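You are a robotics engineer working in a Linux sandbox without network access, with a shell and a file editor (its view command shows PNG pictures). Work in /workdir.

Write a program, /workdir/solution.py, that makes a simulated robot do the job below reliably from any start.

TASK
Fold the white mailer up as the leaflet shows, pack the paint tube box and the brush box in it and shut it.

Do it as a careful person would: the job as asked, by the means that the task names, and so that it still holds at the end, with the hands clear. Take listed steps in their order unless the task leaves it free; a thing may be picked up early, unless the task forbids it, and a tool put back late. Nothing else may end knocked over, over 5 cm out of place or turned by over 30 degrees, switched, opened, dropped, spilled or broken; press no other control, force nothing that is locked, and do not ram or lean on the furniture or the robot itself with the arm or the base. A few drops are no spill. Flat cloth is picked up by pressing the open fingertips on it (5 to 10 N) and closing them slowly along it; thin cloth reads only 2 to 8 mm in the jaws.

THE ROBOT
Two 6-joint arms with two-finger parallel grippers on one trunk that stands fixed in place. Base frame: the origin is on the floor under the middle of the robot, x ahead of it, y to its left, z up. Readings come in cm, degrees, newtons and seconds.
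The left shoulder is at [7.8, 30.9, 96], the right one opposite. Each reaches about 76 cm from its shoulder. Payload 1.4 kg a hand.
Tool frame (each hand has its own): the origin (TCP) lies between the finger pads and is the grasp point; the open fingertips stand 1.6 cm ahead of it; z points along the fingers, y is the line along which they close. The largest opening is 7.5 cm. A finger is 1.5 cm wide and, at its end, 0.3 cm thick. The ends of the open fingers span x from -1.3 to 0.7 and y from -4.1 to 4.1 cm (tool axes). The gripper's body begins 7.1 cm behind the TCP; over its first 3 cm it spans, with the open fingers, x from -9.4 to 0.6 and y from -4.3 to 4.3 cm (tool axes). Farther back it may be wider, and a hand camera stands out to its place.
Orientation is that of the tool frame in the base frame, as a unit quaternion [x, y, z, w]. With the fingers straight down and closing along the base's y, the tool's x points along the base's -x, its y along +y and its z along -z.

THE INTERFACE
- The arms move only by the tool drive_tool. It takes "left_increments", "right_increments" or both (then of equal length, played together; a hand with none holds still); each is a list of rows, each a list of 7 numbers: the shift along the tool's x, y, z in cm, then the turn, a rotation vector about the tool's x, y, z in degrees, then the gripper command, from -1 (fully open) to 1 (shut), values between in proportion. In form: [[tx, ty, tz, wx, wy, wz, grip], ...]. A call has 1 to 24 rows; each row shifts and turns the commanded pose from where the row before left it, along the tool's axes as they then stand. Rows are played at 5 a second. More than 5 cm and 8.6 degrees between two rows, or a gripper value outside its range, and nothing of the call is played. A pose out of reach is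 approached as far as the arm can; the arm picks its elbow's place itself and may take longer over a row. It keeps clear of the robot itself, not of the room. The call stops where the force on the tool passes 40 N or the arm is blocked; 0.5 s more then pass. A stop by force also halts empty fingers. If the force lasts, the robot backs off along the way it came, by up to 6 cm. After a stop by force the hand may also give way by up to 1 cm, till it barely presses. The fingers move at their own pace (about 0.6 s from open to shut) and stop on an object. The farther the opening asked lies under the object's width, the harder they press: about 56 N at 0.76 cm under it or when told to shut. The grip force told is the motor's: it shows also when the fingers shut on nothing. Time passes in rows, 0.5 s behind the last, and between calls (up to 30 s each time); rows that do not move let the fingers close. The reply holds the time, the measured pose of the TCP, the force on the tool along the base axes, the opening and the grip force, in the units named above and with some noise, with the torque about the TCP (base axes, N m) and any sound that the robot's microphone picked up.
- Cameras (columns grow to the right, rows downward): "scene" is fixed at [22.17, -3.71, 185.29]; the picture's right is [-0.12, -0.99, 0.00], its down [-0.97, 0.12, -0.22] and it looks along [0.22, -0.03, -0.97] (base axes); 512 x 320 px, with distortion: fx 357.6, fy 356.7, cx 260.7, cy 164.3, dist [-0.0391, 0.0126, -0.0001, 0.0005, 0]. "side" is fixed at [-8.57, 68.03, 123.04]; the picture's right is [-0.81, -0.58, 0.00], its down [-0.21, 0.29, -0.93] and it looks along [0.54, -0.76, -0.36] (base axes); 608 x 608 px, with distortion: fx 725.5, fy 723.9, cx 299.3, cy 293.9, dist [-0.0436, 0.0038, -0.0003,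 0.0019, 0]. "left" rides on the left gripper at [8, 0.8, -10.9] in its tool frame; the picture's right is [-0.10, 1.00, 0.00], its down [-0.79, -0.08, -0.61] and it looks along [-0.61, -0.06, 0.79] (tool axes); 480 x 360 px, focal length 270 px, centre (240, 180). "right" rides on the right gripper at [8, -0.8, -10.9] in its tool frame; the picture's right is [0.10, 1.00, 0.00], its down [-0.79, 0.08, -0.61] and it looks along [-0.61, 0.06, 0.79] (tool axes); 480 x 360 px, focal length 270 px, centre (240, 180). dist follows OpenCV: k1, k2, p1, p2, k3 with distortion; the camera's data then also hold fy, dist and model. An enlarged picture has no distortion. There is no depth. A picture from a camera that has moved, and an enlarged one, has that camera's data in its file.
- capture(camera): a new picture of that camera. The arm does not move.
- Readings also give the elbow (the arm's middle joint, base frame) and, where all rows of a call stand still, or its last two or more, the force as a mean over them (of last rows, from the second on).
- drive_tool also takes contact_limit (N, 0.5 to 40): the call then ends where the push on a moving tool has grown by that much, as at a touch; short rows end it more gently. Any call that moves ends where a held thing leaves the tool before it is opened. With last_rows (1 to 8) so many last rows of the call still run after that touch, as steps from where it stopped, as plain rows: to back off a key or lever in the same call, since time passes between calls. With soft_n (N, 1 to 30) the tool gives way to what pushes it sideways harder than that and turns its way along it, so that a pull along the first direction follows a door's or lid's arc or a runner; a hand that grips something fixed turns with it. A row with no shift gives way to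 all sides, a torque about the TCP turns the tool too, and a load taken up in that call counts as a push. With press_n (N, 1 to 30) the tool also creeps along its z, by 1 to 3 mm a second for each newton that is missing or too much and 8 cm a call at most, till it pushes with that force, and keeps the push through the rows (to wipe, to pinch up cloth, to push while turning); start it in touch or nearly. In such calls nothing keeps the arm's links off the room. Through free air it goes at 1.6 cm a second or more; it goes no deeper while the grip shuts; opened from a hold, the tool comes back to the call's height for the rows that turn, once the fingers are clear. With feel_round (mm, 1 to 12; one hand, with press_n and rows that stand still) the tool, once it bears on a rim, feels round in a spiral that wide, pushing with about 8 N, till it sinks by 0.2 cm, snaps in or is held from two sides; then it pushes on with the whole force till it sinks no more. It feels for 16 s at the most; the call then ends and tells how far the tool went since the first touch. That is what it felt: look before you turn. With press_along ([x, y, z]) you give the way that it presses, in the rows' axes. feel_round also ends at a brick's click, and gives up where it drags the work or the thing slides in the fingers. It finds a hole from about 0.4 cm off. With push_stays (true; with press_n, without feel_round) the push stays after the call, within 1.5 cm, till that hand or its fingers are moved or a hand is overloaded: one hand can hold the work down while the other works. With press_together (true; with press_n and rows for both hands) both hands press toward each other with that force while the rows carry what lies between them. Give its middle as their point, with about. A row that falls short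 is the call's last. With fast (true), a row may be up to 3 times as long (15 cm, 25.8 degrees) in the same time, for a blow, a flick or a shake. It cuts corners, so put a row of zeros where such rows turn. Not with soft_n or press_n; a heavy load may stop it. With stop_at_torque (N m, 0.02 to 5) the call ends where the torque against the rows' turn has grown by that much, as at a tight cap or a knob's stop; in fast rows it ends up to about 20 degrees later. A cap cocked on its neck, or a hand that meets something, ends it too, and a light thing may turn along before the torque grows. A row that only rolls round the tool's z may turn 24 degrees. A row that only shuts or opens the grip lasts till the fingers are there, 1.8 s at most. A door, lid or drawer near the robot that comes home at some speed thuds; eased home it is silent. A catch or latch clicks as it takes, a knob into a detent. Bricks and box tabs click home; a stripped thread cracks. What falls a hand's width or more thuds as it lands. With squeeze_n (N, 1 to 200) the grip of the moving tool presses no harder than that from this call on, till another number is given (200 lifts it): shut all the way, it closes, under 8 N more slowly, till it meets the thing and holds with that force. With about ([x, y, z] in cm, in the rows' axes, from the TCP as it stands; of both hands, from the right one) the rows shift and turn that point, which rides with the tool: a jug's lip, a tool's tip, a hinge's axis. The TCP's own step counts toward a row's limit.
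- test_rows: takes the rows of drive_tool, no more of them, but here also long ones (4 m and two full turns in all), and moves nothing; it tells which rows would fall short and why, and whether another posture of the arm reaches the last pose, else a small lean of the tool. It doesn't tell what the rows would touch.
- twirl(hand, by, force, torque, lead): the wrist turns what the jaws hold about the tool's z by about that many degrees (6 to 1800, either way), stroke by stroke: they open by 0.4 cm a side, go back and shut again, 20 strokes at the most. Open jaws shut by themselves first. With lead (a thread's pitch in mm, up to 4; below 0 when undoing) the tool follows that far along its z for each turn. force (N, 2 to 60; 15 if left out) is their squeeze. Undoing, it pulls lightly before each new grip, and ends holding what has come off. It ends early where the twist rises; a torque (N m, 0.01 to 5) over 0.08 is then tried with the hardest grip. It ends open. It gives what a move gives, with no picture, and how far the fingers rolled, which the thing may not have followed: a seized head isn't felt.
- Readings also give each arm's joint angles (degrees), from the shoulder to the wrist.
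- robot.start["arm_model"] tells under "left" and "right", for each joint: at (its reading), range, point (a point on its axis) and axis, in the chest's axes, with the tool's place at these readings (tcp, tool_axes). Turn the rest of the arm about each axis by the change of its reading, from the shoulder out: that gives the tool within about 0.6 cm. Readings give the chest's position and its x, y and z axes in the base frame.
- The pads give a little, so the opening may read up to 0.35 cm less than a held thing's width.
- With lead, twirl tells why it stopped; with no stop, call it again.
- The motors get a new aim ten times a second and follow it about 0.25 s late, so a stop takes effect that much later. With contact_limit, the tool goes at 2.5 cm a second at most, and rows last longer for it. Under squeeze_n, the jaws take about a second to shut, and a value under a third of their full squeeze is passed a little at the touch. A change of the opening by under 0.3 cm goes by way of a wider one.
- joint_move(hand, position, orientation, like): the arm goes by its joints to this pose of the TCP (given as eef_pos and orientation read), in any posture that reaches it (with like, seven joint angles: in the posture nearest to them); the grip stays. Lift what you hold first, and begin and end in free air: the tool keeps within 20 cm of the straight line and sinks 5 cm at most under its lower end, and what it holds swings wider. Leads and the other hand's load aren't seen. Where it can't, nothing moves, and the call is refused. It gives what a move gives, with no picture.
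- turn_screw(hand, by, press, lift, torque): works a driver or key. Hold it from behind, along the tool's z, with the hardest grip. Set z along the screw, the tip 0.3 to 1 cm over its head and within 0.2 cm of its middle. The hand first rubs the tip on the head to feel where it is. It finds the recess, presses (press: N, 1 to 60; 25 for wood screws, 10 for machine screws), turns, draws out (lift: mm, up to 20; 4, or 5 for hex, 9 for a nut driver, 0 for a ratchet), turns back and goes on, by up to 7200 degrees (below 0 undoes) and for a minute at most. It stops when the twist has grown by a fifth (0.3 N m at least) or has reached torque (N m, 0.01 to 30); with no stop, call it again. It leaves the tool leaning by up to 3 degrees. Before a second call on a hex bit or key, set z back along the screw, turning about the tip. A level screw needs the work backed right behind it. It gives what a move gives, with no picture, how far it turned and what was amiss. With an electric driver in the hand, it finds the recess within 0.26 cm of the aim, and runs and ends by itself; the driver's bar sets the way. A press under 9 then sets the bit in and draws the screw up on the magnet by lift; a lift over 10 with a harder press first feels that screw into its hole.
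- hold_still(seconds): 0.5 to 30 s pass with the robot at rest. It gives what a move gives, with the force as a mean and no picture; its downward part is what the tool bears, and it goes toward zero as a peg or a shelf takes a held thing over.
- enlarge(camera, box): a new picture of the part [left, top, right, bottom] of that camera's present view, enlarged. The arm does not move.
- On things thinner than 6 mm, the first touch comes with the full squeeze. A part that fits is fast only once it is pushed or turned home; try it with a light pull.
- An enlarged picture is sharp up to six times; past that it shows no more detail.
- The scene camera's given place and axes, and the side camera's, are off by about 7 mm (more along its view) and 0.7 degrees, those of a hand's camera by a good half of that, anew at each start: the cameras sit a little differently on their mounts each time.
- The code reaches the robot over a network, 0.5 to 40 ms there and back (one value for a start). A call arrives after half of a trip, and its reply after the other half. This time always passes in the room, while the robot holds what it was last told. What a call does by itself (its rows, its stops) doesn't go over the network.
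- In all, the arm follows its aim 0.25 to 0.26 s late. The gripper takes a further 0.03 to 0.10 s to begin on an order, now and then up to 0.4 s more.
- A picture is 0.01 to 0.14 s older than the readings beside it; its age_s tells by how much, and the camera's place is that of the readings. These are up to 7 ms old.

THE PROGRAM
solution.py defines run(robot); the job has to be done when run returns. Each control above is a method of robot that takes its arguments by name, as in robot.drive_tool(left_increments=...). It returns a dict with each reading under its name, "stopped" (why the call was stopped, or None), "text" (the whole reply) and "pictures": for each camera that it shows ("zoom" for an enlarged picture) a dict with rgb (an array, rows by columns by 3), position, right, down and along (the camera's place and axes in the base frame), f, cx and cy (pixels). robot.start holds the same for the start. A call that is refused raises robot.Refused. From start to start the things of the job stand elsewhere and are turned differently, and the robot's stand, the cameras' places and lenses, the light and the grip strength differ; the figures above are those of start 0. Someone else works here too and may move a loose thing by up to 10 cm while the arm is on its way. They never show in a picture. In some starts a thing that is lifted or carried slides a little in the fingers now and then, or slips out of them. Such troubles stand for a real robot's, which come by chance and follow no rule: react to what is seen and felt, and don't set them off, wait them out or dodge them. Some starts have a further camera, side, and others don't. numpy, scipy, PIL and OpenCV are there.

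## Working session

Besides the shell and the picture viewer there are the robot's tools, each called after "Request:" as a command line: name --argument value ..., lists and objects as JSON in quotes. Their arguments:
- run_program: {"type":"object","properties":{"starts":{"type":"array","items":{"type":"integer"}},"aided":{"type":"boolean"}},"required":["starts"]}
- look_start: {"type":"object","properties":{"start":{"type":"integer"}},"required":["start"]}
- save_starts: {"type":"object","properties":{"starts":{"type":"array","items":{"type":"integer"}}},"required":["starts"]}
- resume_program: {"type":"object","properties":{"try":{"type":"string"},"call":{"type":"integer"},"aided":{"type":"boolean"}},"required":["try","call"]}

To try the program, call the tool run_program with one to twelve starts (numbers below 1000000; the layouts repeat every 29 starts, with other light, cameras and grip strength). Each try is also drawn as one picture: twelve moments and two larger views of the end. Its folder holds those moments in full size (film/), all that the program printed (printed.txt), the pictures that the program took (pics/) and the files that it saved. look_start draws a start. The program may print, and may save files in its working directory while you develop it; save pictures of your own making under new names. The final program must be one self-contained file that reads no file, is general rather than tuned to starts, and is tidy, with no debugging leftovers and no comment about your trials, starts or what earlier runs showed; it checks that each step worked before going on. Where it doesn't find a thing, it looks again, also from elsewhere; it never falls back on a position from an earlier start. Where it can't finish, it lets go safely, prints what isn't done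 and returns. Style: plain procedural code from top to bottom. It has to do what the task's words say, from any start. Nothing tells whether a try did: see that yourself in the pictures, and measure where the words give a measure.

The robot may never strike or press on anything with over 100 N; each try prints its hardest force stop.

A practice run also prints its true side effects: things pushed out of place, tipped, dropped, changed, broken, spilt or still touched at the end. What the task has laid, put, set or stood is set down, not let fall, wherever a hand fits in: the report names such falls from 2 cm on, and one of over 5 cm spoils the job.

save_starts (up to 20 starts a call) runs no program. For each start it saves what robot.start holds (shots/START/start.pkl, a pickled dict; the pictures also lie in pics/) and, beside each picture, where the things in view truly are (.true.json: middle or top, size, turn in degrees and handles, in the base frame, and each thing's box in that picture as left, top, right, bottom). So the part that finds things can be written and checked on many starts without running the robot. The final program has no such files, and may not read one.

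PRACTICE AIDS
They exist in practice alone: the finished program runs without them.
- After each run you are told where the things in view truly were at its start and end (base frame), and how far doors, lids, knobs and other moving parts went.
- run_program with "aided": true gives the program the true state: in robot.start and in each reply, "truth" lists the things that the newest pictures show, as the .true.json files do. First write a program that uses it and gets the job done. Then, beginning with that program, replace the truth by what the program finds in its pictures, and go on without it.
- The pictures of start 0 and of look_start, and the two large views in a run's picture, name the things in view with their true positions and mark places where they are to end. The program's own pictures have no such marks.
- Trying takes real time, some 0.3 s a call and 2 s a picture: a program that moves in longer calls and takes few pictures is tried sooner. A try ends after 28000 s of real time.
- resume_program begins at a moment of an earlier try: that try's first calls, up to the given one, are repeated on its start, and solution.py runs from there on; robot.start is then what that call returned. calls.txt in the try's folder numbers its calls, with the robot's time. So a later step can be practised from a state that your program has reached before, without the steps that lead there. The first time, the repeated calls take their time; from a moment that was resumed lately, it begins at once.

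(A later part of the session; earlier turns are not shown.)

```bash
cd /workdir && cat src/aid.py src/dev.py src/kin.py src/vis0.py; cat mk.py l.sh; sed -n '/^def wings/,$p' src/s5.py
```

```text
NAMES={'front wall':'front','back wall':'back','lid':'lid','tuck flap':'tuck'}
for _n,_w in (('L','left'),('R','right')):
    NAMES.update({_w+' '+a:b+_n for a,b in (('front ear','fear'),('back ear','bear'),('outer wall','outer'),('wall top','top'),('inner wall','inner'),('lid wing','wing'))})
def packed(c): return dict(c,rgb=cv2.imencode('.png',c['rgb'])[1])
def gather(cams,centre,rad=17):
    C={};T={}
    for c in cams:
        if c=='scene': S['cam_scene']=S['robot'].start['pictures']['scene'] if 'cam_scene' not in S else S['cam_scene']; C[c]=zoom('scene',centre,rad)
        else: C[c]=shot(c)
        T.update({t['name']:t for t in S['tr']})
    S['tr']=list(T.values()); return C
def dump(tag,C,**k):
    pickle.dump(dict(k,tag=tag,C={n:packed(c) for n,c in C.items()},truth=S['tr'],box=S['box'],ang=dict(S['ang']),hands={h:dict(cal=S[h]['cal'],mount=S[h].get('mount'),q=ik(h,*read(h))[0],gap=S['last'][h+'_finger_gap']) for h in HANDS}),open('d%03d_%s.pkl'%(S['n'],tag),'wb'))
def measure(tag,*free,**ang):
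    S['ang'].update(ang)
    if S.get('dry'): return
    C=gather((*HANDS,'scene'),S['box'][0]+S['box'][1]@[3,0,3]); dump(tag,C,free=free); truth(tag); true_box()
    for t in S['tr']:
        if NAMES.get(t['name'][13:]) in free: S['ang'][NAMES[t['name'][13:]]]=t['now']
    if S.get('holder'): retake(S['holder'])
def find_item(h,tag):
    name=ITEMS[h][0]
    if S.get('dry'): t=thing(name); return S['item'].get(h,(np.array(t['centre'][:2]),(t['yaw']+90)%180-90))
    if tag!='first': dump('item_'+tag,gather((h,),None),hand=h,prior=S['item'][h])
    t=thing(name); S['item'][h]=(np.array(t['centre'][:2]),(t['yaw']+90)%180-90); return S['item'][h]
def start():
    S['tr']=S['robot'].start['truth']; true_box(); S['ang']={}; S['item']={}; C={h:[] for h in HANDS}; o=S['box'][0]; S['home']=o.copy(); S['s']=1 if o[1]>2 else -1
    go(**{h:(np.array([np.clip(now(h)[0][0],26,34),22.*s,97]),ori(0,0,180),-1) for h,s in SIDE.items()},step=4,turn=8)
    for k,(tip,a) in enumerate((([0,11.5,9],(90,15,130)),([0,12,6.5],(70,28,80)),([0,14,7],(90,40,150)))):
        go(**{h:easy(h,(B(np.array(tip)*[1,s,1])[0],ori(-a[0]*s,a[1],a[2]*s),-1)) for h,s in SIDE.items()},step=3.5,turn=8)
        if k==0 and not S.get('dry'): dump('start',gather(('scene',),o+S['box'][1]@[6,0,0],24),scene=packed(S['robot'].start['pictures']['scene']))
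        for h in HANDS: C[h].append(shot(h))
    if S.get('dry'): return
    dump('calib',{h+str(k):c for h in HANDS for k,c in enumerate(C[h])})
    for h in HANDS:
        c=C[h][0]; m=mount(dict(c,rgb=np.max([c['rgb'] for c in C[h]],0)),*c['read']); print('mount',h,m); S[h]['mount']=m[0]
        for c in C[h]: calib(c)
import builtins
def log(*a,**k): builtins.print(*a,**k,file=open('log.txt','a'))
def trace(*a): builtins.print(*a,file=open('trace.txt','a'))
def print(*a,**k):
    log(*a,**k); trace('#',*a)
    if S.get('loud') or any(isinstance(x,str) and x in ('TEXT','MARGIN') for x in a): builtins.print(*a,**k)
def checkpoint(name):
    keep={k:v for k,v in S.items() if k not in ('robot','last','tr') and not k.startswith('cam_')}
    pickle.dump(keep,open('ck_%s.pkl'%name,'wb')); log('== %s at call %d, t=%.0f'%(name,S['n'],S['last']['clock']))
def run(robot):
    begin(robot); todo=STAGES
    if RESUME:
        import base64
        S.update(pickle.loads(base64.b64decode(RESUME[1]))); S['tr']=robot.start.get('truth',[])
        todo=STAGES[[f.__name__ for f in STAGES].index(RESUME[0])+1:]
    for f in todo:
        if f.__name__==LOUD: S['loud']=True
        f(); checkpoint(f.__name__)
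        if f.__name__==UNTIL: break
LIM=np.array([[-148,173],[-88,118],[2,175],[-88,88],[2,178],[-118,118]],float)
def ik(h,p,R):
    s=1 if h=='left' else -1
    W=np.asarray(p,float)-4.45*R[:,0]-16.62*R[:,2]-[6,30*s,96]
    yaw=np.arctan2(W[1],W[0]); e=np.array([np.cos(yaw),np.sin(yaw),0]); n=np.array([-e[1],e[0],0])
    z=R[:,2]; a=np.arctan2(z@e,z[2])%(2*np.pi); d=np.sin(a)*e+[0,0,np.cos(a)]
    r,hh=(W-7.4*d)@e-2.0,(W-7.4*d)[2]
    L=np.hypot(r,hh); c=(L*L-26.4**2-25.22**2)/(2*26.4*25.22)
    el=np.arccos(np.clip(c,-1,1))
    q2=np.arctan2(r,hh)-np.arctan2(25.22*np.sin(el),26.4+25.22*np.cos(el))
    q4=np.degrees(el)+13.77; q2=np.degrees(q2)
    x0=np.cross(n,d); q7=np.degrees(np.arctan2(R[:,0]@np.cross(z,x0),R[:,0]@x0))
    q=np.array([-s*np.degrees(yaw),q2,q4,np.degrees(a)-q2-q4,90+s*np.degrees(np.arcsin(z@n)),-s*q7])
    m=min((q-LIM[:,0]).min(),(LIM[:,1]-q).min(),(51.62-L)*10)
    return q,m
def fk(h,q):
    s=1 if h=='left' else -1
    yaw=np.radians(-s*q[0]); e=np.array([np.cos(yaw),np.sin(yaw),0]); n=np.array([-e[1],e[0],0])
    way=lambda a:np.sin(np.radians(a))*e+[0,0,np.cos(np.radians(a))]
    d=way(q[1]+q[2]+q[3]); W=np.array([6,30*s,96])+2*e+26.4*way(q[1])+25.22*way(q[1]+q[2]-13.77)+7.4*d
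    b=np.radians(s*(q[4]-90)); z=np.cos(b)*d+np.sin(b)*n
    x=rot(-s*q[5]*z)@np.cross(n,d); R=np.stack([x,np.cross(z,x),z],1)
    return W+4.45*x+16.62*z,R
from scipy.optimize import least_squares
def mirror(P): return [(u,-v) for u,v in P[::-1]]
def both(P): return P+mirror(P)
EAR=[(4.75,8.0),(4.75,11.55),(5.15,11.95),(7.5,11.95),(8.95,9.45),(9.02,8.0)]
PANELS={'floor':(None,None,None,both([(-4.4,8.3),(4.4,8.3)])),
 'front':('floor',(-4.4,0),(0,1),both([(-8.2,0.2),(-8.5,0.8),(-9.27,1.08),(-9.27,8.0),(-4.4,8.0)])),
 'back':('floor',(4.4,0),(0,-1),both([(4.4,8.0),(9.3,8.0)])),
 'lid':('back',(9.3,0),(0,-1),both([(9.3,7.27),(17.8,7.27)])),
 'tuck':('lid',(17.8,0),(0,-1),both([(17.8,6.73),(19.9,6.73),(20.7,6.6),(21.4,6.1),(21.9,5.4),(22.05,4.6)]))}
for _s,_n in ((1,'L'),(-1,'R')):
    _f=(lambda P:P) if _s>0 else mirror
    PANELS['fear'+_n]=('front',(0,8.0*_s),(_s,0),_f([(-u,v) for u,v in EAR[::-1]]))
    PANELS['bear'+_n]=('back',(0,8.0*_s),(_s,0),_f(EAR))
    PANELS['outer'+_n]=('floor',(0,8.3*_s),(_s,0),_f([(-4.4,8.3),(-4.53,9.0),(-4.53,13.25),(4.53,13.25),(4.53,9.0),(4.4,8.3)]))
    PANELS['top'+_n]=('outer'+_n,(0,13.25*_s),(_s,0),_f([(-4.12,13.25),(-4.1,13.9),(4.1,13.9),(4.12,13.25)]))
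    PANELS['inner'+_n]=('top'+_n,(0,13.9*_s),(_s,0),_f([(-4.1,13.9),(-3.8,18.55),(-1.1,18.55),(-0.85,18.85),(0.85,18.85),(1.1,18.55),(3.8,18.55),(4.1,13.9)]))
    PANELS['wing'+_n]=('lid',(0,7.27*_s),(_s,0),_f([(9.55,7.27),(9.62,7.75),(9.95,8.5),(10.5,9.25),(11.2,9.95),(12.1,10.6),(13.1,11.2),(15.7,11.2),(17.05,7.27)]))
SLOTS=[[(-1.08,7.88),(-1.08,7.42),(1.08,7.42),(1.08,7.88)]]
SLOTS.append(mirror(SLOTS[0]))
def place(ang):
    T={'floor':(np.eye(3),np.array([0,0,.15]))}
    for k,(par,pt,ax,_) in PANELS.items():
        if par:
            R,t=T[par]; Q=rot(np.array([*ax,0.])*ang.get(k,0)); c=np.array([*pt,0.])
            T[k]=(R@Q,t+R@(c-Q@c))
    return T
def inside(P,q):
    P=np.array(P); a=P[:,None]; b=np.roll(P,-1,0)[:,None]
    cr=(a[...,1]>q[:,1])!=(b[...,1]>q[:,1])
    x=a[...,0]+(q[:,1]-a[...,1])*(b[...,0]-a[...,0])/np.where(cr,b[...,1]-a[...,1],1)
    return (cr&(q[:,0]<x)).sum(0)%2==1
def samples(step=0.35):
    out={}
    for k,(par,_,_,P) in PANELS.items():
        rows=[]
        for Q in [P]+(SLOTS if par is None else []):
            Q=np.array(Q,float)
            for a,b in zip(Q,np.roll(Q,-1,0)):
                L=np.linalg.norm(b-a); d=(b-a)/L; n=max(1,int(L/step))
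                for t in (np.arange(n)+.5)/n:
                    if L>1.2 and min(t,1-t)*L<.2: continue
                    rows.append([*(a+t*(b-a)),-d[1],d[0]])
        rows=np.array(rows); free=np.ones(len(rows),bool)
        for k2 in PANELS:
            if k2!=k and (PANELS[k2][0]==k or par==k2): free&=~inside(PANELS[k2][3],rows[:,:2]+.05*rows[:,2:])
        out[k]=rows[free]
    return out
EDGES=samples()
def seen_edges(ang,eye,names=None):
    T=place(ang); P=[];N=[];K=[];F=[]
    for k in names or PANELS:
        R,t=T[k]; e=EDGES[k]
        if not len(e): continue
        face=.15*np.sign((R.T@(eye-t))[2])
        f=np.c_[e[:,:2],np.full(len(e),face)]; p=f@R.T+t; ok=np.ones(len(e),bool)
        for k2 in PANELS:
            if k2==k: continue
            R2,t2=T[k2]; a=R2.T@(eye-t2); b=(p-t2)@R2
            for w in (-.14,.14):
                s=(w-a[2])/(b[:,2]-a[2]+1e-9)
                ok&=~((s>0)&(s<.995)&inside(PANELS[k2][3],(a+s[:,None]*(b-a))[:,:2]))
        P.append(p[ok]);N.append(np.c_[e[ok,2:],np.zeros(ok.sum())]@R.T);K+=[k]*ok.sum();F.append(f[ok])
    return np.vstack(P),np.vstack(N),np.array(K),np.vstack(F)
def grab(im,q):
    return cv2.remap(im,(q[...,0]-.5).astype(np.float32),(q[...,1]-.5).astype(np.float32),cv2.INTER_LINEAR,borderMode=cv2.BORDER_CONSTANT,borderValue=np.nan)
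def cam_in(c,o,Rb):
    d=dict(c); d['position']=Rb.T@(c['position']-o)
    for k in ('right','down','along'): d[k]=Rb.T@c[k]
    return d
def nudged(c,x,piv):
    Q=rot(x[3:6]); d=dict(c); d['position']=piv+Q@(c['position']-piv)+x[:3]
    for k in ('right','down','along'): d[k]=Q@c[k]
    return d
def fit_cam(c,ang,piv,names=None,ranges=(30,20,12,8,5,3,3),prior=(1,1,1,4,4,4),x0=None):
    im=c['rgb'].astype(np.float32); g=cv2.GaussianBlur(im[...,0]*.6+im[...,2]*.4,(0,0),.7)
    white=np.percentile(g,97)
    x=np.zeros(6) if x0 is None else np.array(x0,float)
    for r in ranges:
        cc=nudged(c,x,piv); P,N,K,_=seen_edges(ang,cc['position'],names)
        ok=(P-cc['position'])@cc['along']>2; P,N=P[ok],N[ok]
        q=proj(cc,P); t=proj(cc,P+.05*np.cross(N,[0,0,1])+1e-4)-q; n=proj(cc,P+.05*N)-q
        n=np.c_[-t[:,1],t[:,0]]*np.sign(-t[:,1]*n[:,0]+t[:,0]*n[:,1])[:,None]; n/=np.linalg.norm(n,axis=1)[:,None]
        s=np.arange(-r-2,r+2.01,.5); pr=grab(g,q[:,None]+s[None,:,None]*n[:,None])
        d=np.nan_to_num(pr[:,:-4]-pr[:,4:]); d*=np.nan_to_num(pr[:,:-4])>.6*white
        d=np.minimum(d,1e3)*(1-.5*np.abs(s[2:-2])/r)
        j=d.argmax(1).clip(1,d.shape[1]-2); i=np.arange(len(j)); best=d[i,j]
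        off=s[2:-2][j]+.25*(d[i,j-1]-d[i,j+1])/(d[i,j-1]+d[i,j+1]-2*best-1e-6)
        ok=(best>.08*white)&(np.abs(off)<r)&(np.nan_to_num(pr[i,np.minimum(j+9,len(s)-1)])>.33*white)|(best>.1*white)&(r<6)&(np.abs(off)<r)&(np.nan_to_num(pr[:,-1])>.3*white)
        P,n,m=P[ok],n[ok],(q+off[:,None]*n)[ok]
        sc=max(.5,r/6)
        def res(x):
            e=((proj(nudged(c,x,piv),P)-m)*n).sum(1)/sc
            return np.r_[e/np.sqrt(1+np.abs(e))*.5,x/np.array(prior)]
        x=least_squares(res,x,max_nfev=15).x
    e=((proj(nudged(c,x,piv),P)-m)*n).sum(1)
    return x,nudged(c,x,piv),(len(e),float(np.mean(np.abs(e)<1)),float(np.median(np.abs(e)))),m
def draw(c,ang,up=2,pts=None):
    im=cv2.resize(c['rgb'],None,fx=up,fy=up,interpolation=cv2.INTER_CUBIC)
    P=seen_edges(ang,c['position'])[0]; P=P[(P-c['position'])@c['along']>2]
    for q in proj(c,P): cv2.circle(im,(int(q[0]*up),int(q[1]*up)),1,(255,0,0),-1)
    if pts is not None:
        for q in pts: cv2.circle(im,(int(q[0]*up),int(q[1]*up)),1,(0,0,255),-1)
    return im
def apexes(c,p,R):
    g=c['rgb'][...,1].astype(np.float32); out=[]
    for y in (-3.85,3.85):
        q=proj(c,p+R@[.6,y,1.3]); x0,y0=int(q[0])-30,int(q[1])-30
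        w=cv2.resize(g[y0:y0+70,x0:x0+60],None,fx=5,fy=5,interpolation=cv2.INTER_CUBIC)
        th=(np.percentile(w[-60:],20)+np.percentile(w[:100],25))/2
        for it in range(3):
            n,lab=cv2.connectedComponents((w<th).astype(np.uint8))
            k=np.bincount(lab[-1],minlength=n); k[0]=0; r,cc=np.nonzero(lab==k.argmax())
            top=r.min(); col=cc[r<top+8].mean()
            if top<25 or k.max()==0: return None
            th=(np.percentile(w[top-25:top+10,max(0,int(col)-25):int(col)+25],35)+np.median(w[r[r<top+40],cc[r<top+40]]))/2
        out.append([x0+(col+.5)/5,y0+top/5])
    return np.array(out)
APEX=np.array([.6,3.86,1.3])
def mount(c,p,R):
    m=apexes(c,p,R)
    if m is None: return None
    P=p+(APEX*[[1,-1,1],[1,1,1]])@R.T
    s=least_squares(lambda x:(proj(c,P-R@x)-m).ravel(),np.zeros(3))
    return s.x,np.abs(s.fun).max()
# usage: mk.py STAGEFILE [from=RUN:stage] [until=stage]
import sys,glob,base64,pickle,py_compile
a=dict(x.split('=') for x in sys.argv[2:]); src=''.join(open(f'/workdir/src/{n}.py').read()+'\n' for n in ('lib1','kin','vis0',*sys.argv[1].split(','),'dev'))
res=None
if 'from' in a:
    run,st=a['from'].split(':'); d=sorted(glob.glob(f'/workdir/runs/{run}*'))[0]; raw=open(f'{d}/ck_{st}.pkl','rb').read()
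    res=(st,base64.b64encode(raw).decode()); print('resume',d.split('/')[-1],'call',pickle.loads(raw)['n'])
open('/workdir/solution.py','w').write(src+f'RESUME={res!r}\nUNTIL={a.get("until")!r}\nLOUD={a.get("loud","start")!r}\n'); py_compile.compile('/workdir/solution.py')
#!/bin/bash
# l.sh RUN_start FROM TO : log between stages, shortened
sed -n "/== $2 /,/== ${3:-zzz} /p" runs/$1/log.txt | grep -v "out of reach\|no way" | sed -E "s/ (L|R)(${4:-in|top|out|be|fe})=[-0-9]+//g; s/tuck flap/tuck/; s/ 74\.[12]//" | cut -c1-${5:-150}
def wings():
    S['ang']['lid']=3
    for h,other in ((R_,L_),(L_,R_)):
        s=SIDE[h]; name=key('wing',h); ready=B([5,17*s,14],plane([0,s,0],[0,0,1],62),1,Z3)
        go(**{other:[by(top_grip(other,5),0,-8*s,8),back_off(top_grip(other,5),7)],h:ready},turn=8); measure('lid','lid','back')
        go(**{other:top_grip(other,5)}); go(**{other:[top_grip(other,2),top_grip(other,.3,Z3,1)]},n=3,hold=1)
        go(**{other:top_grip(other,.3,[0,1.5*s,-13],1)},n=2); show('top',[other])
        for k in range(3):
            measure('held','lid','back',name); along,across,normal=axes('lid')
            ok=wrap(h,on('lid',13.6,7.27*s),[0,s,0],normal,along,65,1,1.8); measure(name,name,'lid',**{name:98 if ok else 20})
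            if S['ang'][name]>85: break
            print('TEXT','WING MISSED')
        else: raise RuntimeError('wing')
        go(**{other:top_grip(other,.3,Z3,1)},n=2)
        if h==L_: carry(max(42,S['home'][0]-6),10,-10); go(**{h:rim(h,9,9),other:top_grip(other,.3,Z3,1)},step=1)
        go(**{other:[top_grip(other,4),back_off(top_grip(other,4),8)]},n=3)
def rim(h,out=0,up=0,N=0):
    s=SIDE[h]; return roller(s,7.85+out,5.2+up,35,1.1,[0,0,-N],fwd=20,u=-1)
def tuck_grip(h,lid,tuck,g=None,N=0):
    s=SIDE[h]; return B(on('tuck',20,1*s,lid=lid,tuck=tuck),plane([0,s,0],axes('tuck',lid=lid,tuck=tuck)[0],42),1 if g is None else gap(g),[0,0,-N])
def straddle(h,lid,lead,trail,N=0,grip=None):
    s=SIDE[h]; t,_,n=axes('lid',lid=lid); lead,trail=[T*t+N*n for T,N in (lead,trail)]; y=unit(lead-trail)
    return B(on('lid',17.8,1*s,lid=lid)+(lead+trail)/2,plane([0,s,0],np.cross([0,1,0],y),56),gap(np.linalg.norm(lead-trail)) if grip is None else grip,[0,0,-N])
def tuck():
    A,Bk=L_,R_; s=1
    go(**{A:rim(A,3,3),Bk:back_off(tuck_grip(Bk,3,0,5),5)},turn=8); measure('rim','lid','back','wingL','wingR')
    l=S['ang']['lid']; go(**{A:[rim(A,1.5,.4),rim(A,0,.4),rim(A,0,0,9)],Bk:tuck_grip(Bk,l,0,5)},n=3); show('rim',[A])
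    go(**{Bk:[tuck_grip(Bk,l,0,2),tuck_grip(Bk,l,0)]},n=3,hold=1); show('tuck',[Bk])
    go(**{Bk:[tuck_grip(Bk,l,t,None,N) for l,t,N in ((-6,25,1),(-15,50,3),(-24,75,4),(-32,100,5),(-36,127,6))]},n=2); show('bent',[Bk]); look('bent',A); wait(20); look('bent',A)
    go(**{Bk:[tuck_grip(Bk,-10,85,None,2),tuck_grip(Bk,20,55),tuck_grip(Bk,6,62)]},n=3); t=tuck_grip(Bk,6,62,3)
    go(**{Bk:[t,back_off(t,6),by(back_off(t,6),0,0,5)]},n=3); measure('bent','lid','tuck',lid=6,tuck=62)
    if round(S['home'][0])%2: print('variant B'); return
    l,a=S['ang']['lid'],S['ang']['tuck']; arc=lambda a,r:(r*np.cos(np.radians(a)),r*np.sin(np.radians(a)))
    t=straddle(Bk,l,arc(a-16,3.1),(-1,-1.2)); go(**{Bk:[back_off(t,6),t]})
    go(**{Bk:[straddle(Bk,l+6,arc(a,3),(-1.2,-.2),.5),straddle(Bk,l+11,arc(85,3),(-1.6,-.2),3)]},n=3); look('knee',A)
    go(**{Bk:[straddle(Bk,l+11,arc(110,3),(-2.2,-.2),3),straddle(Bk,l+6,arc(135,3.2),(-2.6,-.2),1)]},n=3)
    go(**{Bk:[straddle(Bk,l+4,(-2.7,1.2),(-2.7,-.2))]},n=3); show('pinched',[Bk]); look('tuck',A)
    t=straddle(Bk,l,(-1,3.4),(-1.5,-.8)); go(**{Bk:[straddle(Bk,l,(-2.7,1.6),(-2.7,-.4)),straddle(Bk,l,(-2.2,3),(-2.2,-.8)),t,back_off(t,7)]},n=2)
    measure('tuck','lid','tuck','wingL','wingR','front','back',tuck=100)
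def pusher(h,a,F=Z3,r=7,off=.6): s=SIDE[h]; return B(on('back',9.3,0)+r*upw(1,90+a)-off*tangent(1,90+a),plane([0,s,0],[0,0,1],45),1,F)
def close():
    A,Bk=L_,R_; l=S['ang']['lid']-12
    go(**{Bk:[by(pusher(Bk,l),1,-3,6),pusher(Bk,l)]})
    go(**{Bk:[pusher(Bk,a,tangent(1,90+a,1.5)) for a in np.linspace(l,55,7)]},n=2); measure('half','lid','tuck',lid=55)
    for a in (65,75,85):
        go(**{Bk:pusher(Bk,a,tangent(1,90+a,2.5))},n=3); look('closing',*HANDS)
    go(**{Bk:pusher(Bk,91,[0,0,-5])},n=4,hold=3); measure('closed','lid'); show('closed',[Bk])
    go(**{Bk:pusher(Bk,91,[0,0,-14])},n=4,hold=3); look('pressed',*HANDS); show('closed',[Bk])
    go(**{Bk:[pusher(Bk,85),by(pusher(Bk,85),0,-10,9)]},n=3); go(**{A:[rim(A,0,.5),rim(A,8,8)]},n=3); measure('shut','front','back','lid',lid=90)
def square():
    f,b=S['ang']['front'],S['ang']['back']
    fr=lambda off,F=0,z=0:B([-4.4-4.87*np.cos(np.radians(f))-.8-off,1.4,3.3+z],plane([0,1,0],[0,0,1],50),1,[F,0,0])
    bk=lambda off,F=0,z=0:B([4.4+4.87*np.cos(np.radians(b))+.8+off,3,3.3+z],plane([0,-1,0],[0,0,1],50),1,[-F,0,0])
    go(**{L_:[by(fr(1.5),0,6,7),fr(1.5)],R_:[by(bk(1.5),1,-9,9),by(bk(1.5),1,-9,2),bk(1.5)]})
    go(**{L_:fr(0,2),R_:bk(0,2)},n=4)
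    for F in (6,10,14,18):
        go(**{L_:fr(0,F),R_:bk(0,F)},n=5); show('square'); look('square',*HANDS)
    go(**{L_:[fr(0),fr(1.5),by(fr(1.5),0,6,7)],R_:[bk(0),bk(1.5),by(bk(1.5),1,-9,4)]},n=3); measure('squared','lid'); wait(20); look('end','scene',*HANDS)
STAGES=[start,park,scoop,crease,lid_up,zfold,front,over,fear,bear,side1,swap,ears2,side2,pack,wings,tuck,close,square]
```

```bash
cd /workdir && cat tools/dry.py tools/geo.py tools/c5.py tools/c6.py; ./l.sh 054_start0 wings
```

```text
# dry run of solution.py against a kinematic stand-in: reach, hand-hand, trunk, table, leaflet, item clearances per call
import sys
exec(open('/workdir/tools/geo.py').read())
LEAF=json.load(open('/workdir/tools/leaf.json')); LEAF['2']=[77,-18,71,24]
def where():
    f=sys._getframe()
    while f and not (f.f_back and f.f_back.f_code.co_name=='run'): f=f.f_back
    return '%s:%d'%(f.f_code.co_name,f.f_lineno-f.f_code.co_firstlineno)
class Fake:
    class Refused(Exception): pass
    def __init__(s,n):
        s.start=pickle.load(open(f'/workdir/shots/{n}/start.pkl','rb')); s.start['truth']=json.load(open(f'/workdir/shots/{n}/pics/000_scene.true.json'))['things']
        s.P={h:[np.array(s.start[h+'_eef_pos']),Rot.from_quat(s.start[h+'_orientation']).as_matrix(),7.5] for h in HANDS}; s.n=0; s.id=n; s.out={}; s.rows=0
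    def reply(s):
        r={'stopped':None,'text':'','truth':s.start['truth'],'clock':0}
        for h,(p,R,g) in s.P.items(): r.update({h+'_eef_pos':p,h+'_orientation':Rot.from_matrix(R).as_quat(),h+'_finger_gap':g,h+'_wrist_force':np.zeros(3),h+'_grip_force':0})
        return r
    def note(s,k,v,lim,*info):
        w=where()
        if v<lim and v<s.out.get((w,k),(99,))[0]: s.out[w,k]=(round(float(v),1),*info)
    def drive_tool(s,**kw):
        s.n+=1; N=max(len(kw.get(h+'_increments',[])) for h in HANDS); s.rows+=N; st=where().split(':')[0]
        for i in range(N):
            for h in HANDS:
                if h+'_increments' in kw:
                    r=np.array(kw[h+'_increments'][i]); p,R,g=s.P[h]; assert np.linalg.norm(r[:3])<=5 and np.linalg.norm(r[3:6])<=8.6,r
                    s.P[h]=[p+R@r[:3],R@rot(r[3:6]),round((1-r[6])*3.75)]
                    q,m=ik(h,*s.P[h][:2]); s.note('reach',m,3,h[0],q.round().astype(int).tolist())
                    if (N-1-i)%2: continue
                    s.note('body',hand_body(h,*s.P[h]),1.5,h[0]); s.note('table',hand_table(h,*s.P[h]),.4,h[0])
                    X=s.P[h][0]+hand_geo(h,s.P[h][2])[0][::3]@s.P[h][1].T; W=seg_of(h,*s.P[h][:2])
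                    a,b,c,d=LEAF[str(s.id)]; t=unit([c-a,d-b,0]); n=np.array([t[1],-t[0],0]); n=-n*np.cos(.61)+[0,0,np.sin(.61)]
                    for Y,rad in ((X,0),(W,3.6)):
                        e=Y-[a,b,74]; l=e@t; s.note('leaf',np.hypot(np.maximum(e@n,0),np.maximum(np.maximum(-l,l-43),0)).min()-rad,1.5,h[0],rad)
                    if st not in ('start','park','pack','tuck','wings','close','wings_in'):
                        for xy,az in s.G['S']['item'].values(): s.note('item',(np.abs(X-[*xy,76])-[6,.6,2]).max(1).min(),2,h[0])
            if (N-1-i)%2==0 and np.linalg.norm(s.P['left'][0]-s.P['right'][0])<30: s.note('hh',*(lambda d:(d[0],1.5,d[1]))(hand_hand(s.P['left'],s.P['right'])))
        return s.reply()
    def hold_still(s,**k): s.n+=1; return s.reply()
    def capture(s,camera): s.n+=1; return dict(s.reply(),pictures={camera:s.start['pictures'][camera]})
if __name__=='__main__':
  for n in sys.argv[1:] or ['0']:
    G={}; exec(open('/workdir/solution.py').read(),G); G['print']=lambda *a,**k:None; G['KP']=1e9; G['RESUME']=None; G['S']['dry']=0; tb=G['true_box']; G['true_box']=lambda:(tb(),G['S'].update(dry=1)); G['checkpoint']=lambda n:None; G['trace']=lambda *a:None
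    F=Fake(int(n)); F.G=G; G['run'](F); print('start',n,G['S']['home'][:2],'rows',F.rows,'calls',F.n)
    for (w,k),v in F.out.items(): print('  ',w,k,*v)
import json,glob,sys,os
for f in ('lib1','kin','vis0'): exec(open(f'/workdir/src/{f}.py').read())
from scipy.spatial import ConvexHull
def load(path):
    c=json.load(open(path[:-4]+'.json'))
    for k in ('position','right','down','along'): c[k]=np.array(c[k],float)
    c['rgb']=cv2.imread(path)[:,:,::-1].copy()
    return c
def save(name,ims,cols=2):
    if not isinstance(ims,list): ims=[ims]
    h=max(i.shape[0] for i in ims); w=max(i.shape[1] for i in ims); cols=min(cols,len(ims))
    M=np.full((h*((len(ims)+cols-1)//cols),w*cols,3),255,np.uint8)
    for k,i in enumerate(ims): M[k//cols*h:k//cols*h+i.shape[0],k%cols*w:k%cols*w+i.shape[1]]=i
    cv2.imwrite('/workdir/v/'+name+'.png',M[:,:,::-1])
def boxv(x,y,z): return np.array([[a,b,c] for a in x for b in y for c in z],float)
def cyl(a,b,r,n=10):
    a,b=np.array(a,float),np.array(b,float); F=frame(b-a,x=[.3,.5,.8]); t=np.arange(n)*2*np.pi/n
    ring=r*(np.cos(t)[:,None]*F[:,0]+np.sin(t)[:,None]*F[:,1]); return np.vstack([a+ring,b+ring])
def hand_parts(h,g):
    P={}
    lev=[(1.45,-.6,.25),(-.85,-2.6,.5),(-4,-5.5,1.5),(-6,-9.4,2.),(-7.1,-9.4,2.)]
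    for s in (1,-1):
        for i,(a,b) in enumerate(zip(lev,lev[1:])):
            P['f%+d_%d'%(s,i)]=np.array([[x,s*(g/2+y),z] for z,x0,t in (a,b) for x in (x0,.6) for y in (0,t)])
    P['body']=boxv((-9.4,.6),(-4.3,4.3),(-10.1,-7.1))
    P['motor']=cyl((-4.45,0,-10.1),(-4.45,0,-19),3.2)
    s=SIDE[h]; ax=frame([-.61,-.06*s,.79],y=[-.1*s,1,0]); cam=np.array([8,.8*s,-10.9])
    P['cam']=boxv((-1.4,1.4),(-1.4,1.4),(-2.8,0))@ax.T+cam
    P['boom']=cyl((-2,0,-13),cam-1.4*ax[:,2],.6,6)
    return P
def arm_parts(h,p,R):
    q,m=ik(h,p,R); s=SIDE[h]; yaw=np.radians(-s*q[0]); e=np.array([np.cos(yaw),np.sin(yaw),0])
    way=lambda a:np.sin(np.radians(a))*e+[0,0,np.cos(np.radians(a))]
    A=np.array([6,30*s,96])+2*e; E=A+26.4*way(q[1]); V=E+25.22*way(q[1]+q[2]-13.77); W=V+7.4*way(q[1]+q[2]+q[3])
    return {'upper':cyl(A,E,3.2),'fore':cyl(E,V,3.2),'wrist':cyl(V,W,3.5),'block':cyl(W,W+10.5*way(q[1]+q[2]+q[3]-90),3.2)}
def parts(h,p,R,g,arm=True):
    P={k:p+v@R.T for k,v in hand_parts(h,g).items()}
    if arm: P.update(arm_parts(h,p,R))
    return P
def wire(im,c,P,col,up=1):
    for v in P.values():
        if ((v-c['position'])@c['along']).min()<1: continue
        q=proj(c,v)*up; cv2.polylines(im,[cv2.convexHull(q.astype(np.float32)).astype(np.int32)],True,col,1,cv2.LINE_AA)
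    return im
from functools import lru_cache
def surf(v,step=.6):
    H=ConvexHull(v); out=[v]
    for t in H.simplices:
        a,b,c=v[t]; n=int(max(np.linalg.norm(b-a),np.linalg.norm(c-a),np.linalg.norm(c-b))/step)+1
        i,j=np.mgrid[:n+1,:n+1]; k=i+j<=n; out.append(a+i[k,None]/n*(b-a)+j[k,None]/n*(c-a))
    p=np.vstack(out); return p[np.unique(np.round(p/(step*.7)),axis=0,return_index=True)[1]]
@lru_cache(None)
def hand_geo(h,g):
    P=hand_parts(h,g); pts=[np.vstack([v,surf(v,.25 if k.endswith('_0') else .45 if k[0]=='f' else .8)]) for k,v in P.items()]
    return np.vstack(pts),np.concatenate([[k]*len(p) for k,p in zip(P,pts)]),{k:np.unique(ConvexHull(v).equations.round(5),axis=0) for k,v in P.items()}
def seg_of(h,p,R):
    q,m=ik(h,p,R); s=SIDE[h]; yaw=np.radians(-s*q[0]); e=np.array([np.cos(yaw),np.sin(yaw),0])
    way=lambda a:np.sin(np.radians(a))*e+[0,0,np.cos(np.radians(a))]
    A=np.array([6,30*s,96])+2*e; E=A+26.4*way(q[1]); V=E+25.22*way(q[1]+q[2]-13.77); d=way(q[1]+q[2]+q[3]); W=V+7.4*d
    out=way(q[1]+q[2]+q[3]-90)
    return np.array([V,(V+W)/2,W,W+4*out,W+7.5*out,V+(E-V)*.25,V+(E-V)*.5])
def hand_hand(A,Bb):
    (pa,Ra,ga),(pb,Rb,gb)=A,Bb
    Pa,Na,_=hand_geo('left',round(ga,1)); Pb,Nb,Eb=hand_geo('right',round(gb,1))
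    X=(pa+Pa@Ra.T-pb)@Rb; best=(99,'')
    for k,E in Eb.items():
        d=(X@E[:,:3].T+E[:,3]).max(1); i=d.argmin()
        if d[i]<best[0]: best=(d[i],Na[i]+'/'+k)
    wa,wb=seg_of('left',pa,Ra),seg_of('right',pb,Rb)
    for w,P,nm in ((wa,pb+Pb[::3]@Rb.T,'wristL'),(wb,pa+Pa[::3]@Ra.T,'wristR')):
        d=np.linalg.norm(w[:,None]-P,axis=2).min()-3.6
        if d<best[0]: best=(d,nm)
    d=np.linalg.norm(wa[:,None]-wb,axis=2).min()-7.2
    return (d,'wrists') if d<best[0] else best
def hand_body(h,p,R,g):
    P=np.vstack([p+hand_geo(h,round(g,1))[0][::2]@R.T]); d=np.maximum(P[:,0]-13,np.abs(P[:,2]-90.5)-1.5).min()
    w=seg_of(h,p,R); return min(d,(np.hypot(np.maximum(w[:,0]-13,0),np.maximum(np.abs(w[:,2]-90.5)-1.5,0))-3.6).min())
def hand_table(h,p,R,g):
    P,N,_=hand_geo(h,round(g,1)); z=(p+P@R.T)[:,2]-74; k=np.array([not n.endswith('_0') for n in N]); return z[k].min()
def hand_card(h,p,R,g,ang,o,Rb,skip=()):
    P,N,_=hand_geo(h,round(g,1)); X=(p+P@R.T-o)@Rb; out={}
    for k,(Rk,t) in place(ang).items():
        if k in skip: continue
        Y=(X-t)@Rk; Q=np.array(PANELS[k][3]); near=(np.abs(Y[:,2])<2)&(Y[:,:2]>Q.min(0)-2).all(1)&(Y[:,:2]<Q.max(0)+2).all(1)
        if not near.any(): continue
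        Y=Y[near]; a=Q[:,None]; e=np.roll(Q,-1,0)[:,None]-a
        s=(((Y[:,:2]-a)*e).sum(2)/(e*e).sum(2)).clip(0,1); d2=np.linalg.norm(Y[:,:2]-a-s[...,None]*e,axis=2).min(0)
        d2=np.where(inside(Q,Y[:,:2]),-d2,d2); dz=np.abs(Y[:,2])-.15
        d=np.where((d2>0)&(dz>0),np.hypot(d2,dz),np.maximum(d2,dz)); i=d.argmin(); out[k]=(round(float(d[i]),2),N[near][i])
    W=(seg_of(h,p,R)-o)@Rb
    for k,(Rk,t) in place(ang).items():
        if k in skip: continue
        Y=(W-t)@Rk; Q=np.array(PANELS[k][3]); a=Q[:,None]; e=np.roll(Q,-1,0)[:,None]-a
        s=(((Y[:,:2]-a)*e).sum(2)/(e*e).sum(2)).clip(0,1); d2=np.linalg.norm(Y[:,:2]-a-s[...,None]*e,axis=2).min(0)
        d=np.hypot(np.where(inside(Q,Y[:,:2]),0,d2),Y[:,2]).min()-3.6
        if d<out.get(k,(2,))[0]: out[k]=(round(float(d),2),'wrist')
    return {k:(v[0],str(v[1])) for k,v in out.items()}
def check(tag,ang,x=44,yaw=0,y=0,lim=1.5,**T):
    o,Rb=np.array([x,y,74.]),rot([0,0,yaw]); P={}; s=tag
    for h,(tip,R,g) in T.items():
        S[h]={'cal':np.zeros(12)}; R=Rb@R; tip=o+Rb@np.array(tip,float); P[h]=(tip-R@TIP,R,g)
        s+=' | %s room %.1f tab %.1f '%(h[0],room(h,tip,R),hand_table(h,*P[h]))+' '.join('%s:%.1f(%s)'%(k,*v) for k,v in hand_card(h,*P[h],ang,o,Rb).items() if v[0]<lim)
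    if len(P)==2: s+=' | hh %.1f %s'%hand_hand(P['left'],P['right'])
    print(s); return P,ang,o,Rb
def render(hands,ang,o,Rb,eye,at=(0,0,4),f=1100,size=(480,400),extra=()):
    eye=o+Rb@np.array(eye,float); F=frame(o+Rb@np.array(at,float)-eye,y=[0.001,0,-1]); W,H=size
    c=dict(position=eye,right=F[:,0],down=F[:,1],along=F[:,2],f=f,cx=W/2,cy=H/2)
    im=np.full((H,W,3),(150,190,150),np.float32); zb=np.full((H,W),1e9); yy,xx=np.mgrid[:H,:W]
    ray=np.stack([(xx-W/2)/f,(yy-H/2)/f,np.ones((H,W))],-1)@F.T
    def poly(V,col,edge=False):
        if ((V-eye)@F[:,2]).min()<3: return
        n=np.cross(V-V.mean(0),np.roll(V,-1,0)-V.mean(0)).sum(0)
        if np.linalg.norm(n)<1e-9: return
        n=unit(n); q=np.round(proj(c,V)*16).astype(np.int32); x0,y0=np.clip(q.min(0)//16-1,0,[W,H]); x1,y1=np.clip(q.max(0)//16+2,0,[W,H])
        if x1<=x0 or y1<=y0: return
        m=np.zeros((y1-y0,x1-x0),np.uint8); qq=[q-[x0*16,y0*16]]; cv2.fillPoly(m,qq,1,shift=4)
        if edge: cv2.polylines(m,qq,True,2,1,shift=4)
        z=((V[0]-eye)@n)/(ray[y0:y1,x0:x1]@n+1e-9); k=(m>0)&(z<zb[y0:y1,x0:x1])&(z>0)
        zb[y0:y1,x0:x1][k]=z[k]; sh=.55+.45*abs(n@unit([-.4,.3,.85])); im[y0:y1,x0:x1][k]=np.array(col)*sh; im[y0:y1,x0:x1][k&(m==2)]=60
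    for k,(R,t) in place(ang).items():
        for w in (-.15,.15): poly(o+(np.c_[np.array(PANELS[k][3]),np.full(len(PANELS[k][3]),w)]@R.T+t)@Rb.T,(255,250,235) if w>0 else (235,215,170),True)
    todo=[(v,(90,120,255) if h=='left' else (255,110,90)) for h,(p,R,g) in hands.items() for v in parts(h,p,R,g).values()]+list(extra)
    for v,col in todo:
        Hh=ConvexHull(v)
        for t,e in zip(Hh.simplices,Hh.equations):
            if e[:3]@eye+e[3]>0: poly(v[t],col)
    return im.clip(0,255).astype(np.uint8)
exec(open('/workdir/tools/c4.py').read().split("S['ang']={**TRAY,'wingL'")[0])
carry(42,10,-10)
def ck(tag,ang,eye=None,**T):
    S['ang']={**TRAY,**ang}; o,Rb=S['box']
    r=check(tag,S['ang'],o[0],-10,o[1],1.0,**{h:(*tob(t[0],t[1]),max(.3,(1-t[2])*3.75)) for h,t in T.items()})
    if eye: ims.append(render(*r,eye,at=(-3,0,10),f=900))
S['ang']={**TRAY,'wingL':52,'wingR':52,'back':84}
for l,t in ((-5,25),(-12,50),(-20,75),(-26,106)):
    ck('t%d'%t,{**S['ang'],'lid':l,'tuck':t},(10,-5,90) if t>70 else None,left=rim(L_,.9),right=tuck_grip(R_,l,t))
save('a',ims)
exec(open('/workdir/tools/c4.py').read().split("S['ang']={**TRAY,'wingL'")[0])
for x in (36.5,37.5,38.5,40,41,42):
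  for s in (1,-1):
    carry(x,9*s,10*s); h=HANDS[::s][0]; S[h]={'cal':np.zeros(12)}; g=HANDS[::s][1]; S[g]={'cal':np.zeros(12)}
    if s<0: continue
    print(x,'holder',joints_for(h,*roller(s,7.5,1.8,3,.95,fwd=48,u=1.3)[:2])[0],'roller',joints_for(g,*roller(-s,7.5,1.5,0,.95)[:2])[0],joints_for(g,*roller(-s,14,6,35,.95,fwd=33)[:2])[0])
== wings at call 294, t=396
298 rim back=84 front=80 Lwing=49 Rwing=50 @41.4 9.8 y-10 t0
299 rim l tip [-1.   8.2  3.1] err [-0.   0.2  0. ] F [-1  0  1] g 0.89
301 tuck r tip [ 6.2 -1.2 15.7] err [ 0.2 -0.2  0. ] F [0 0 0] g 0.23
302 bent r tip [ 6.5 -0.4 13.5] err [-0.8  0.6  0.7] F [-4 -4  8] g 0.62
303 bent back=79 front=80 Lwing=49 lid=17 Rwing=50 tuck=74 @43.5 12.4 74.3 y-5 t1
308 bent back=79 front=80 Lwing=49 lid=10 Rwing=50 tuck=38 @41.9 9.7 75.5 y-10 t9
== tuck at call 312, t=423
315 wings Lwing=49 Rwing=50 @41.3 0.2 y1 t0
317 squeezed l tip [ 1.8  5.8 11.8] err [-0.2 -1.5  0.7] F [-1 -1  0] g 0.0
317 squeezed r tip [ 1.8 -5.7 11.9] err [-0.2  1.5  0.8] F [0 0 0] g 0.0
319 squeezed Lwing=50 lid=9 Rwing=51 tuck=38 @41.9 -0.7 y1 t0
320 entered l tip [-2.6  5.9  7.2] err [-0.5 -1.4  0.5] F [1 0 1] g 0.0
320 entered r tip [-2.5 -6.   7. ] err [-0.5  1.3  0.4] F [0 0 0] g 0.0
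322 entered front=80 Lwing=50 Rwing=51 @42.0 -0.7 y1 t0
326 in Lwing=50 Rwing=51 @42.0 -0.7 y1 t0
TEXT WINGS OUT
329 wings Lwing=50 Rwing=51 @42.0 -0.7 y1 t0
331 squeezed l tip [-1.7  5.8  8.4] err [ 0.1 -1.4  1. ] F [-1  1  1] g 0.0
331 squeezed r tip [-2.1 -5.7  8.2] err [-0.2  1.5  0.8] F [-1 -1  0] g 0.0
333 squeezed Lwing=50 Rwing=51 @42.0 -0.7 y1 t0
334 entered l tip [-2.5  6.   7.1] err [-0.5 -1.3  0.5] F [0 0 1] g 0.0
334 entered r tip [-2.6 -6.   7. ] err [-0.6  1.3  0.3] F [0 0 0] g 0.0
336 entered Lwing=50 Rwing=51 @42.0 -0.7 y1 t0
340 in Lwing=50 Rwing=51 @42.0 -0.7 y1 t0
TEXT WINGS OUT
343 wings Lwing=50 Rwing=51 @42.0 -0.7 y1 t0
345 squeezed l tip [-2.   5.8  8.3] err [-0.2 -1.4  0.9] F [-1  1  0] g 0.0
345 squeezed r tip [-1.9 -5.9  8.3] err [-0.1  1.4  0.9] F [-1 -1  0] g 0.0
347 squeezed Lwing=50 Rwing=51 @42.0 -0.7 y1 t0
348 entered l tip [-2.4  6.   7.1] err [-0.4 -1.3  0.5] F [0 0 0] g 0.0
348 entered r tip [-2.6 -6.   7.1] err [-0.5  1.2  0.5] F [0 0 1] g 0.0
350 entered Lwing=50 Rwing=51 @42.0 -0.7 y1 t0
354 in Lwing=50 Rwing=51 @42.0 -0.7 y1 t0
TEXT WINGS OUT
```

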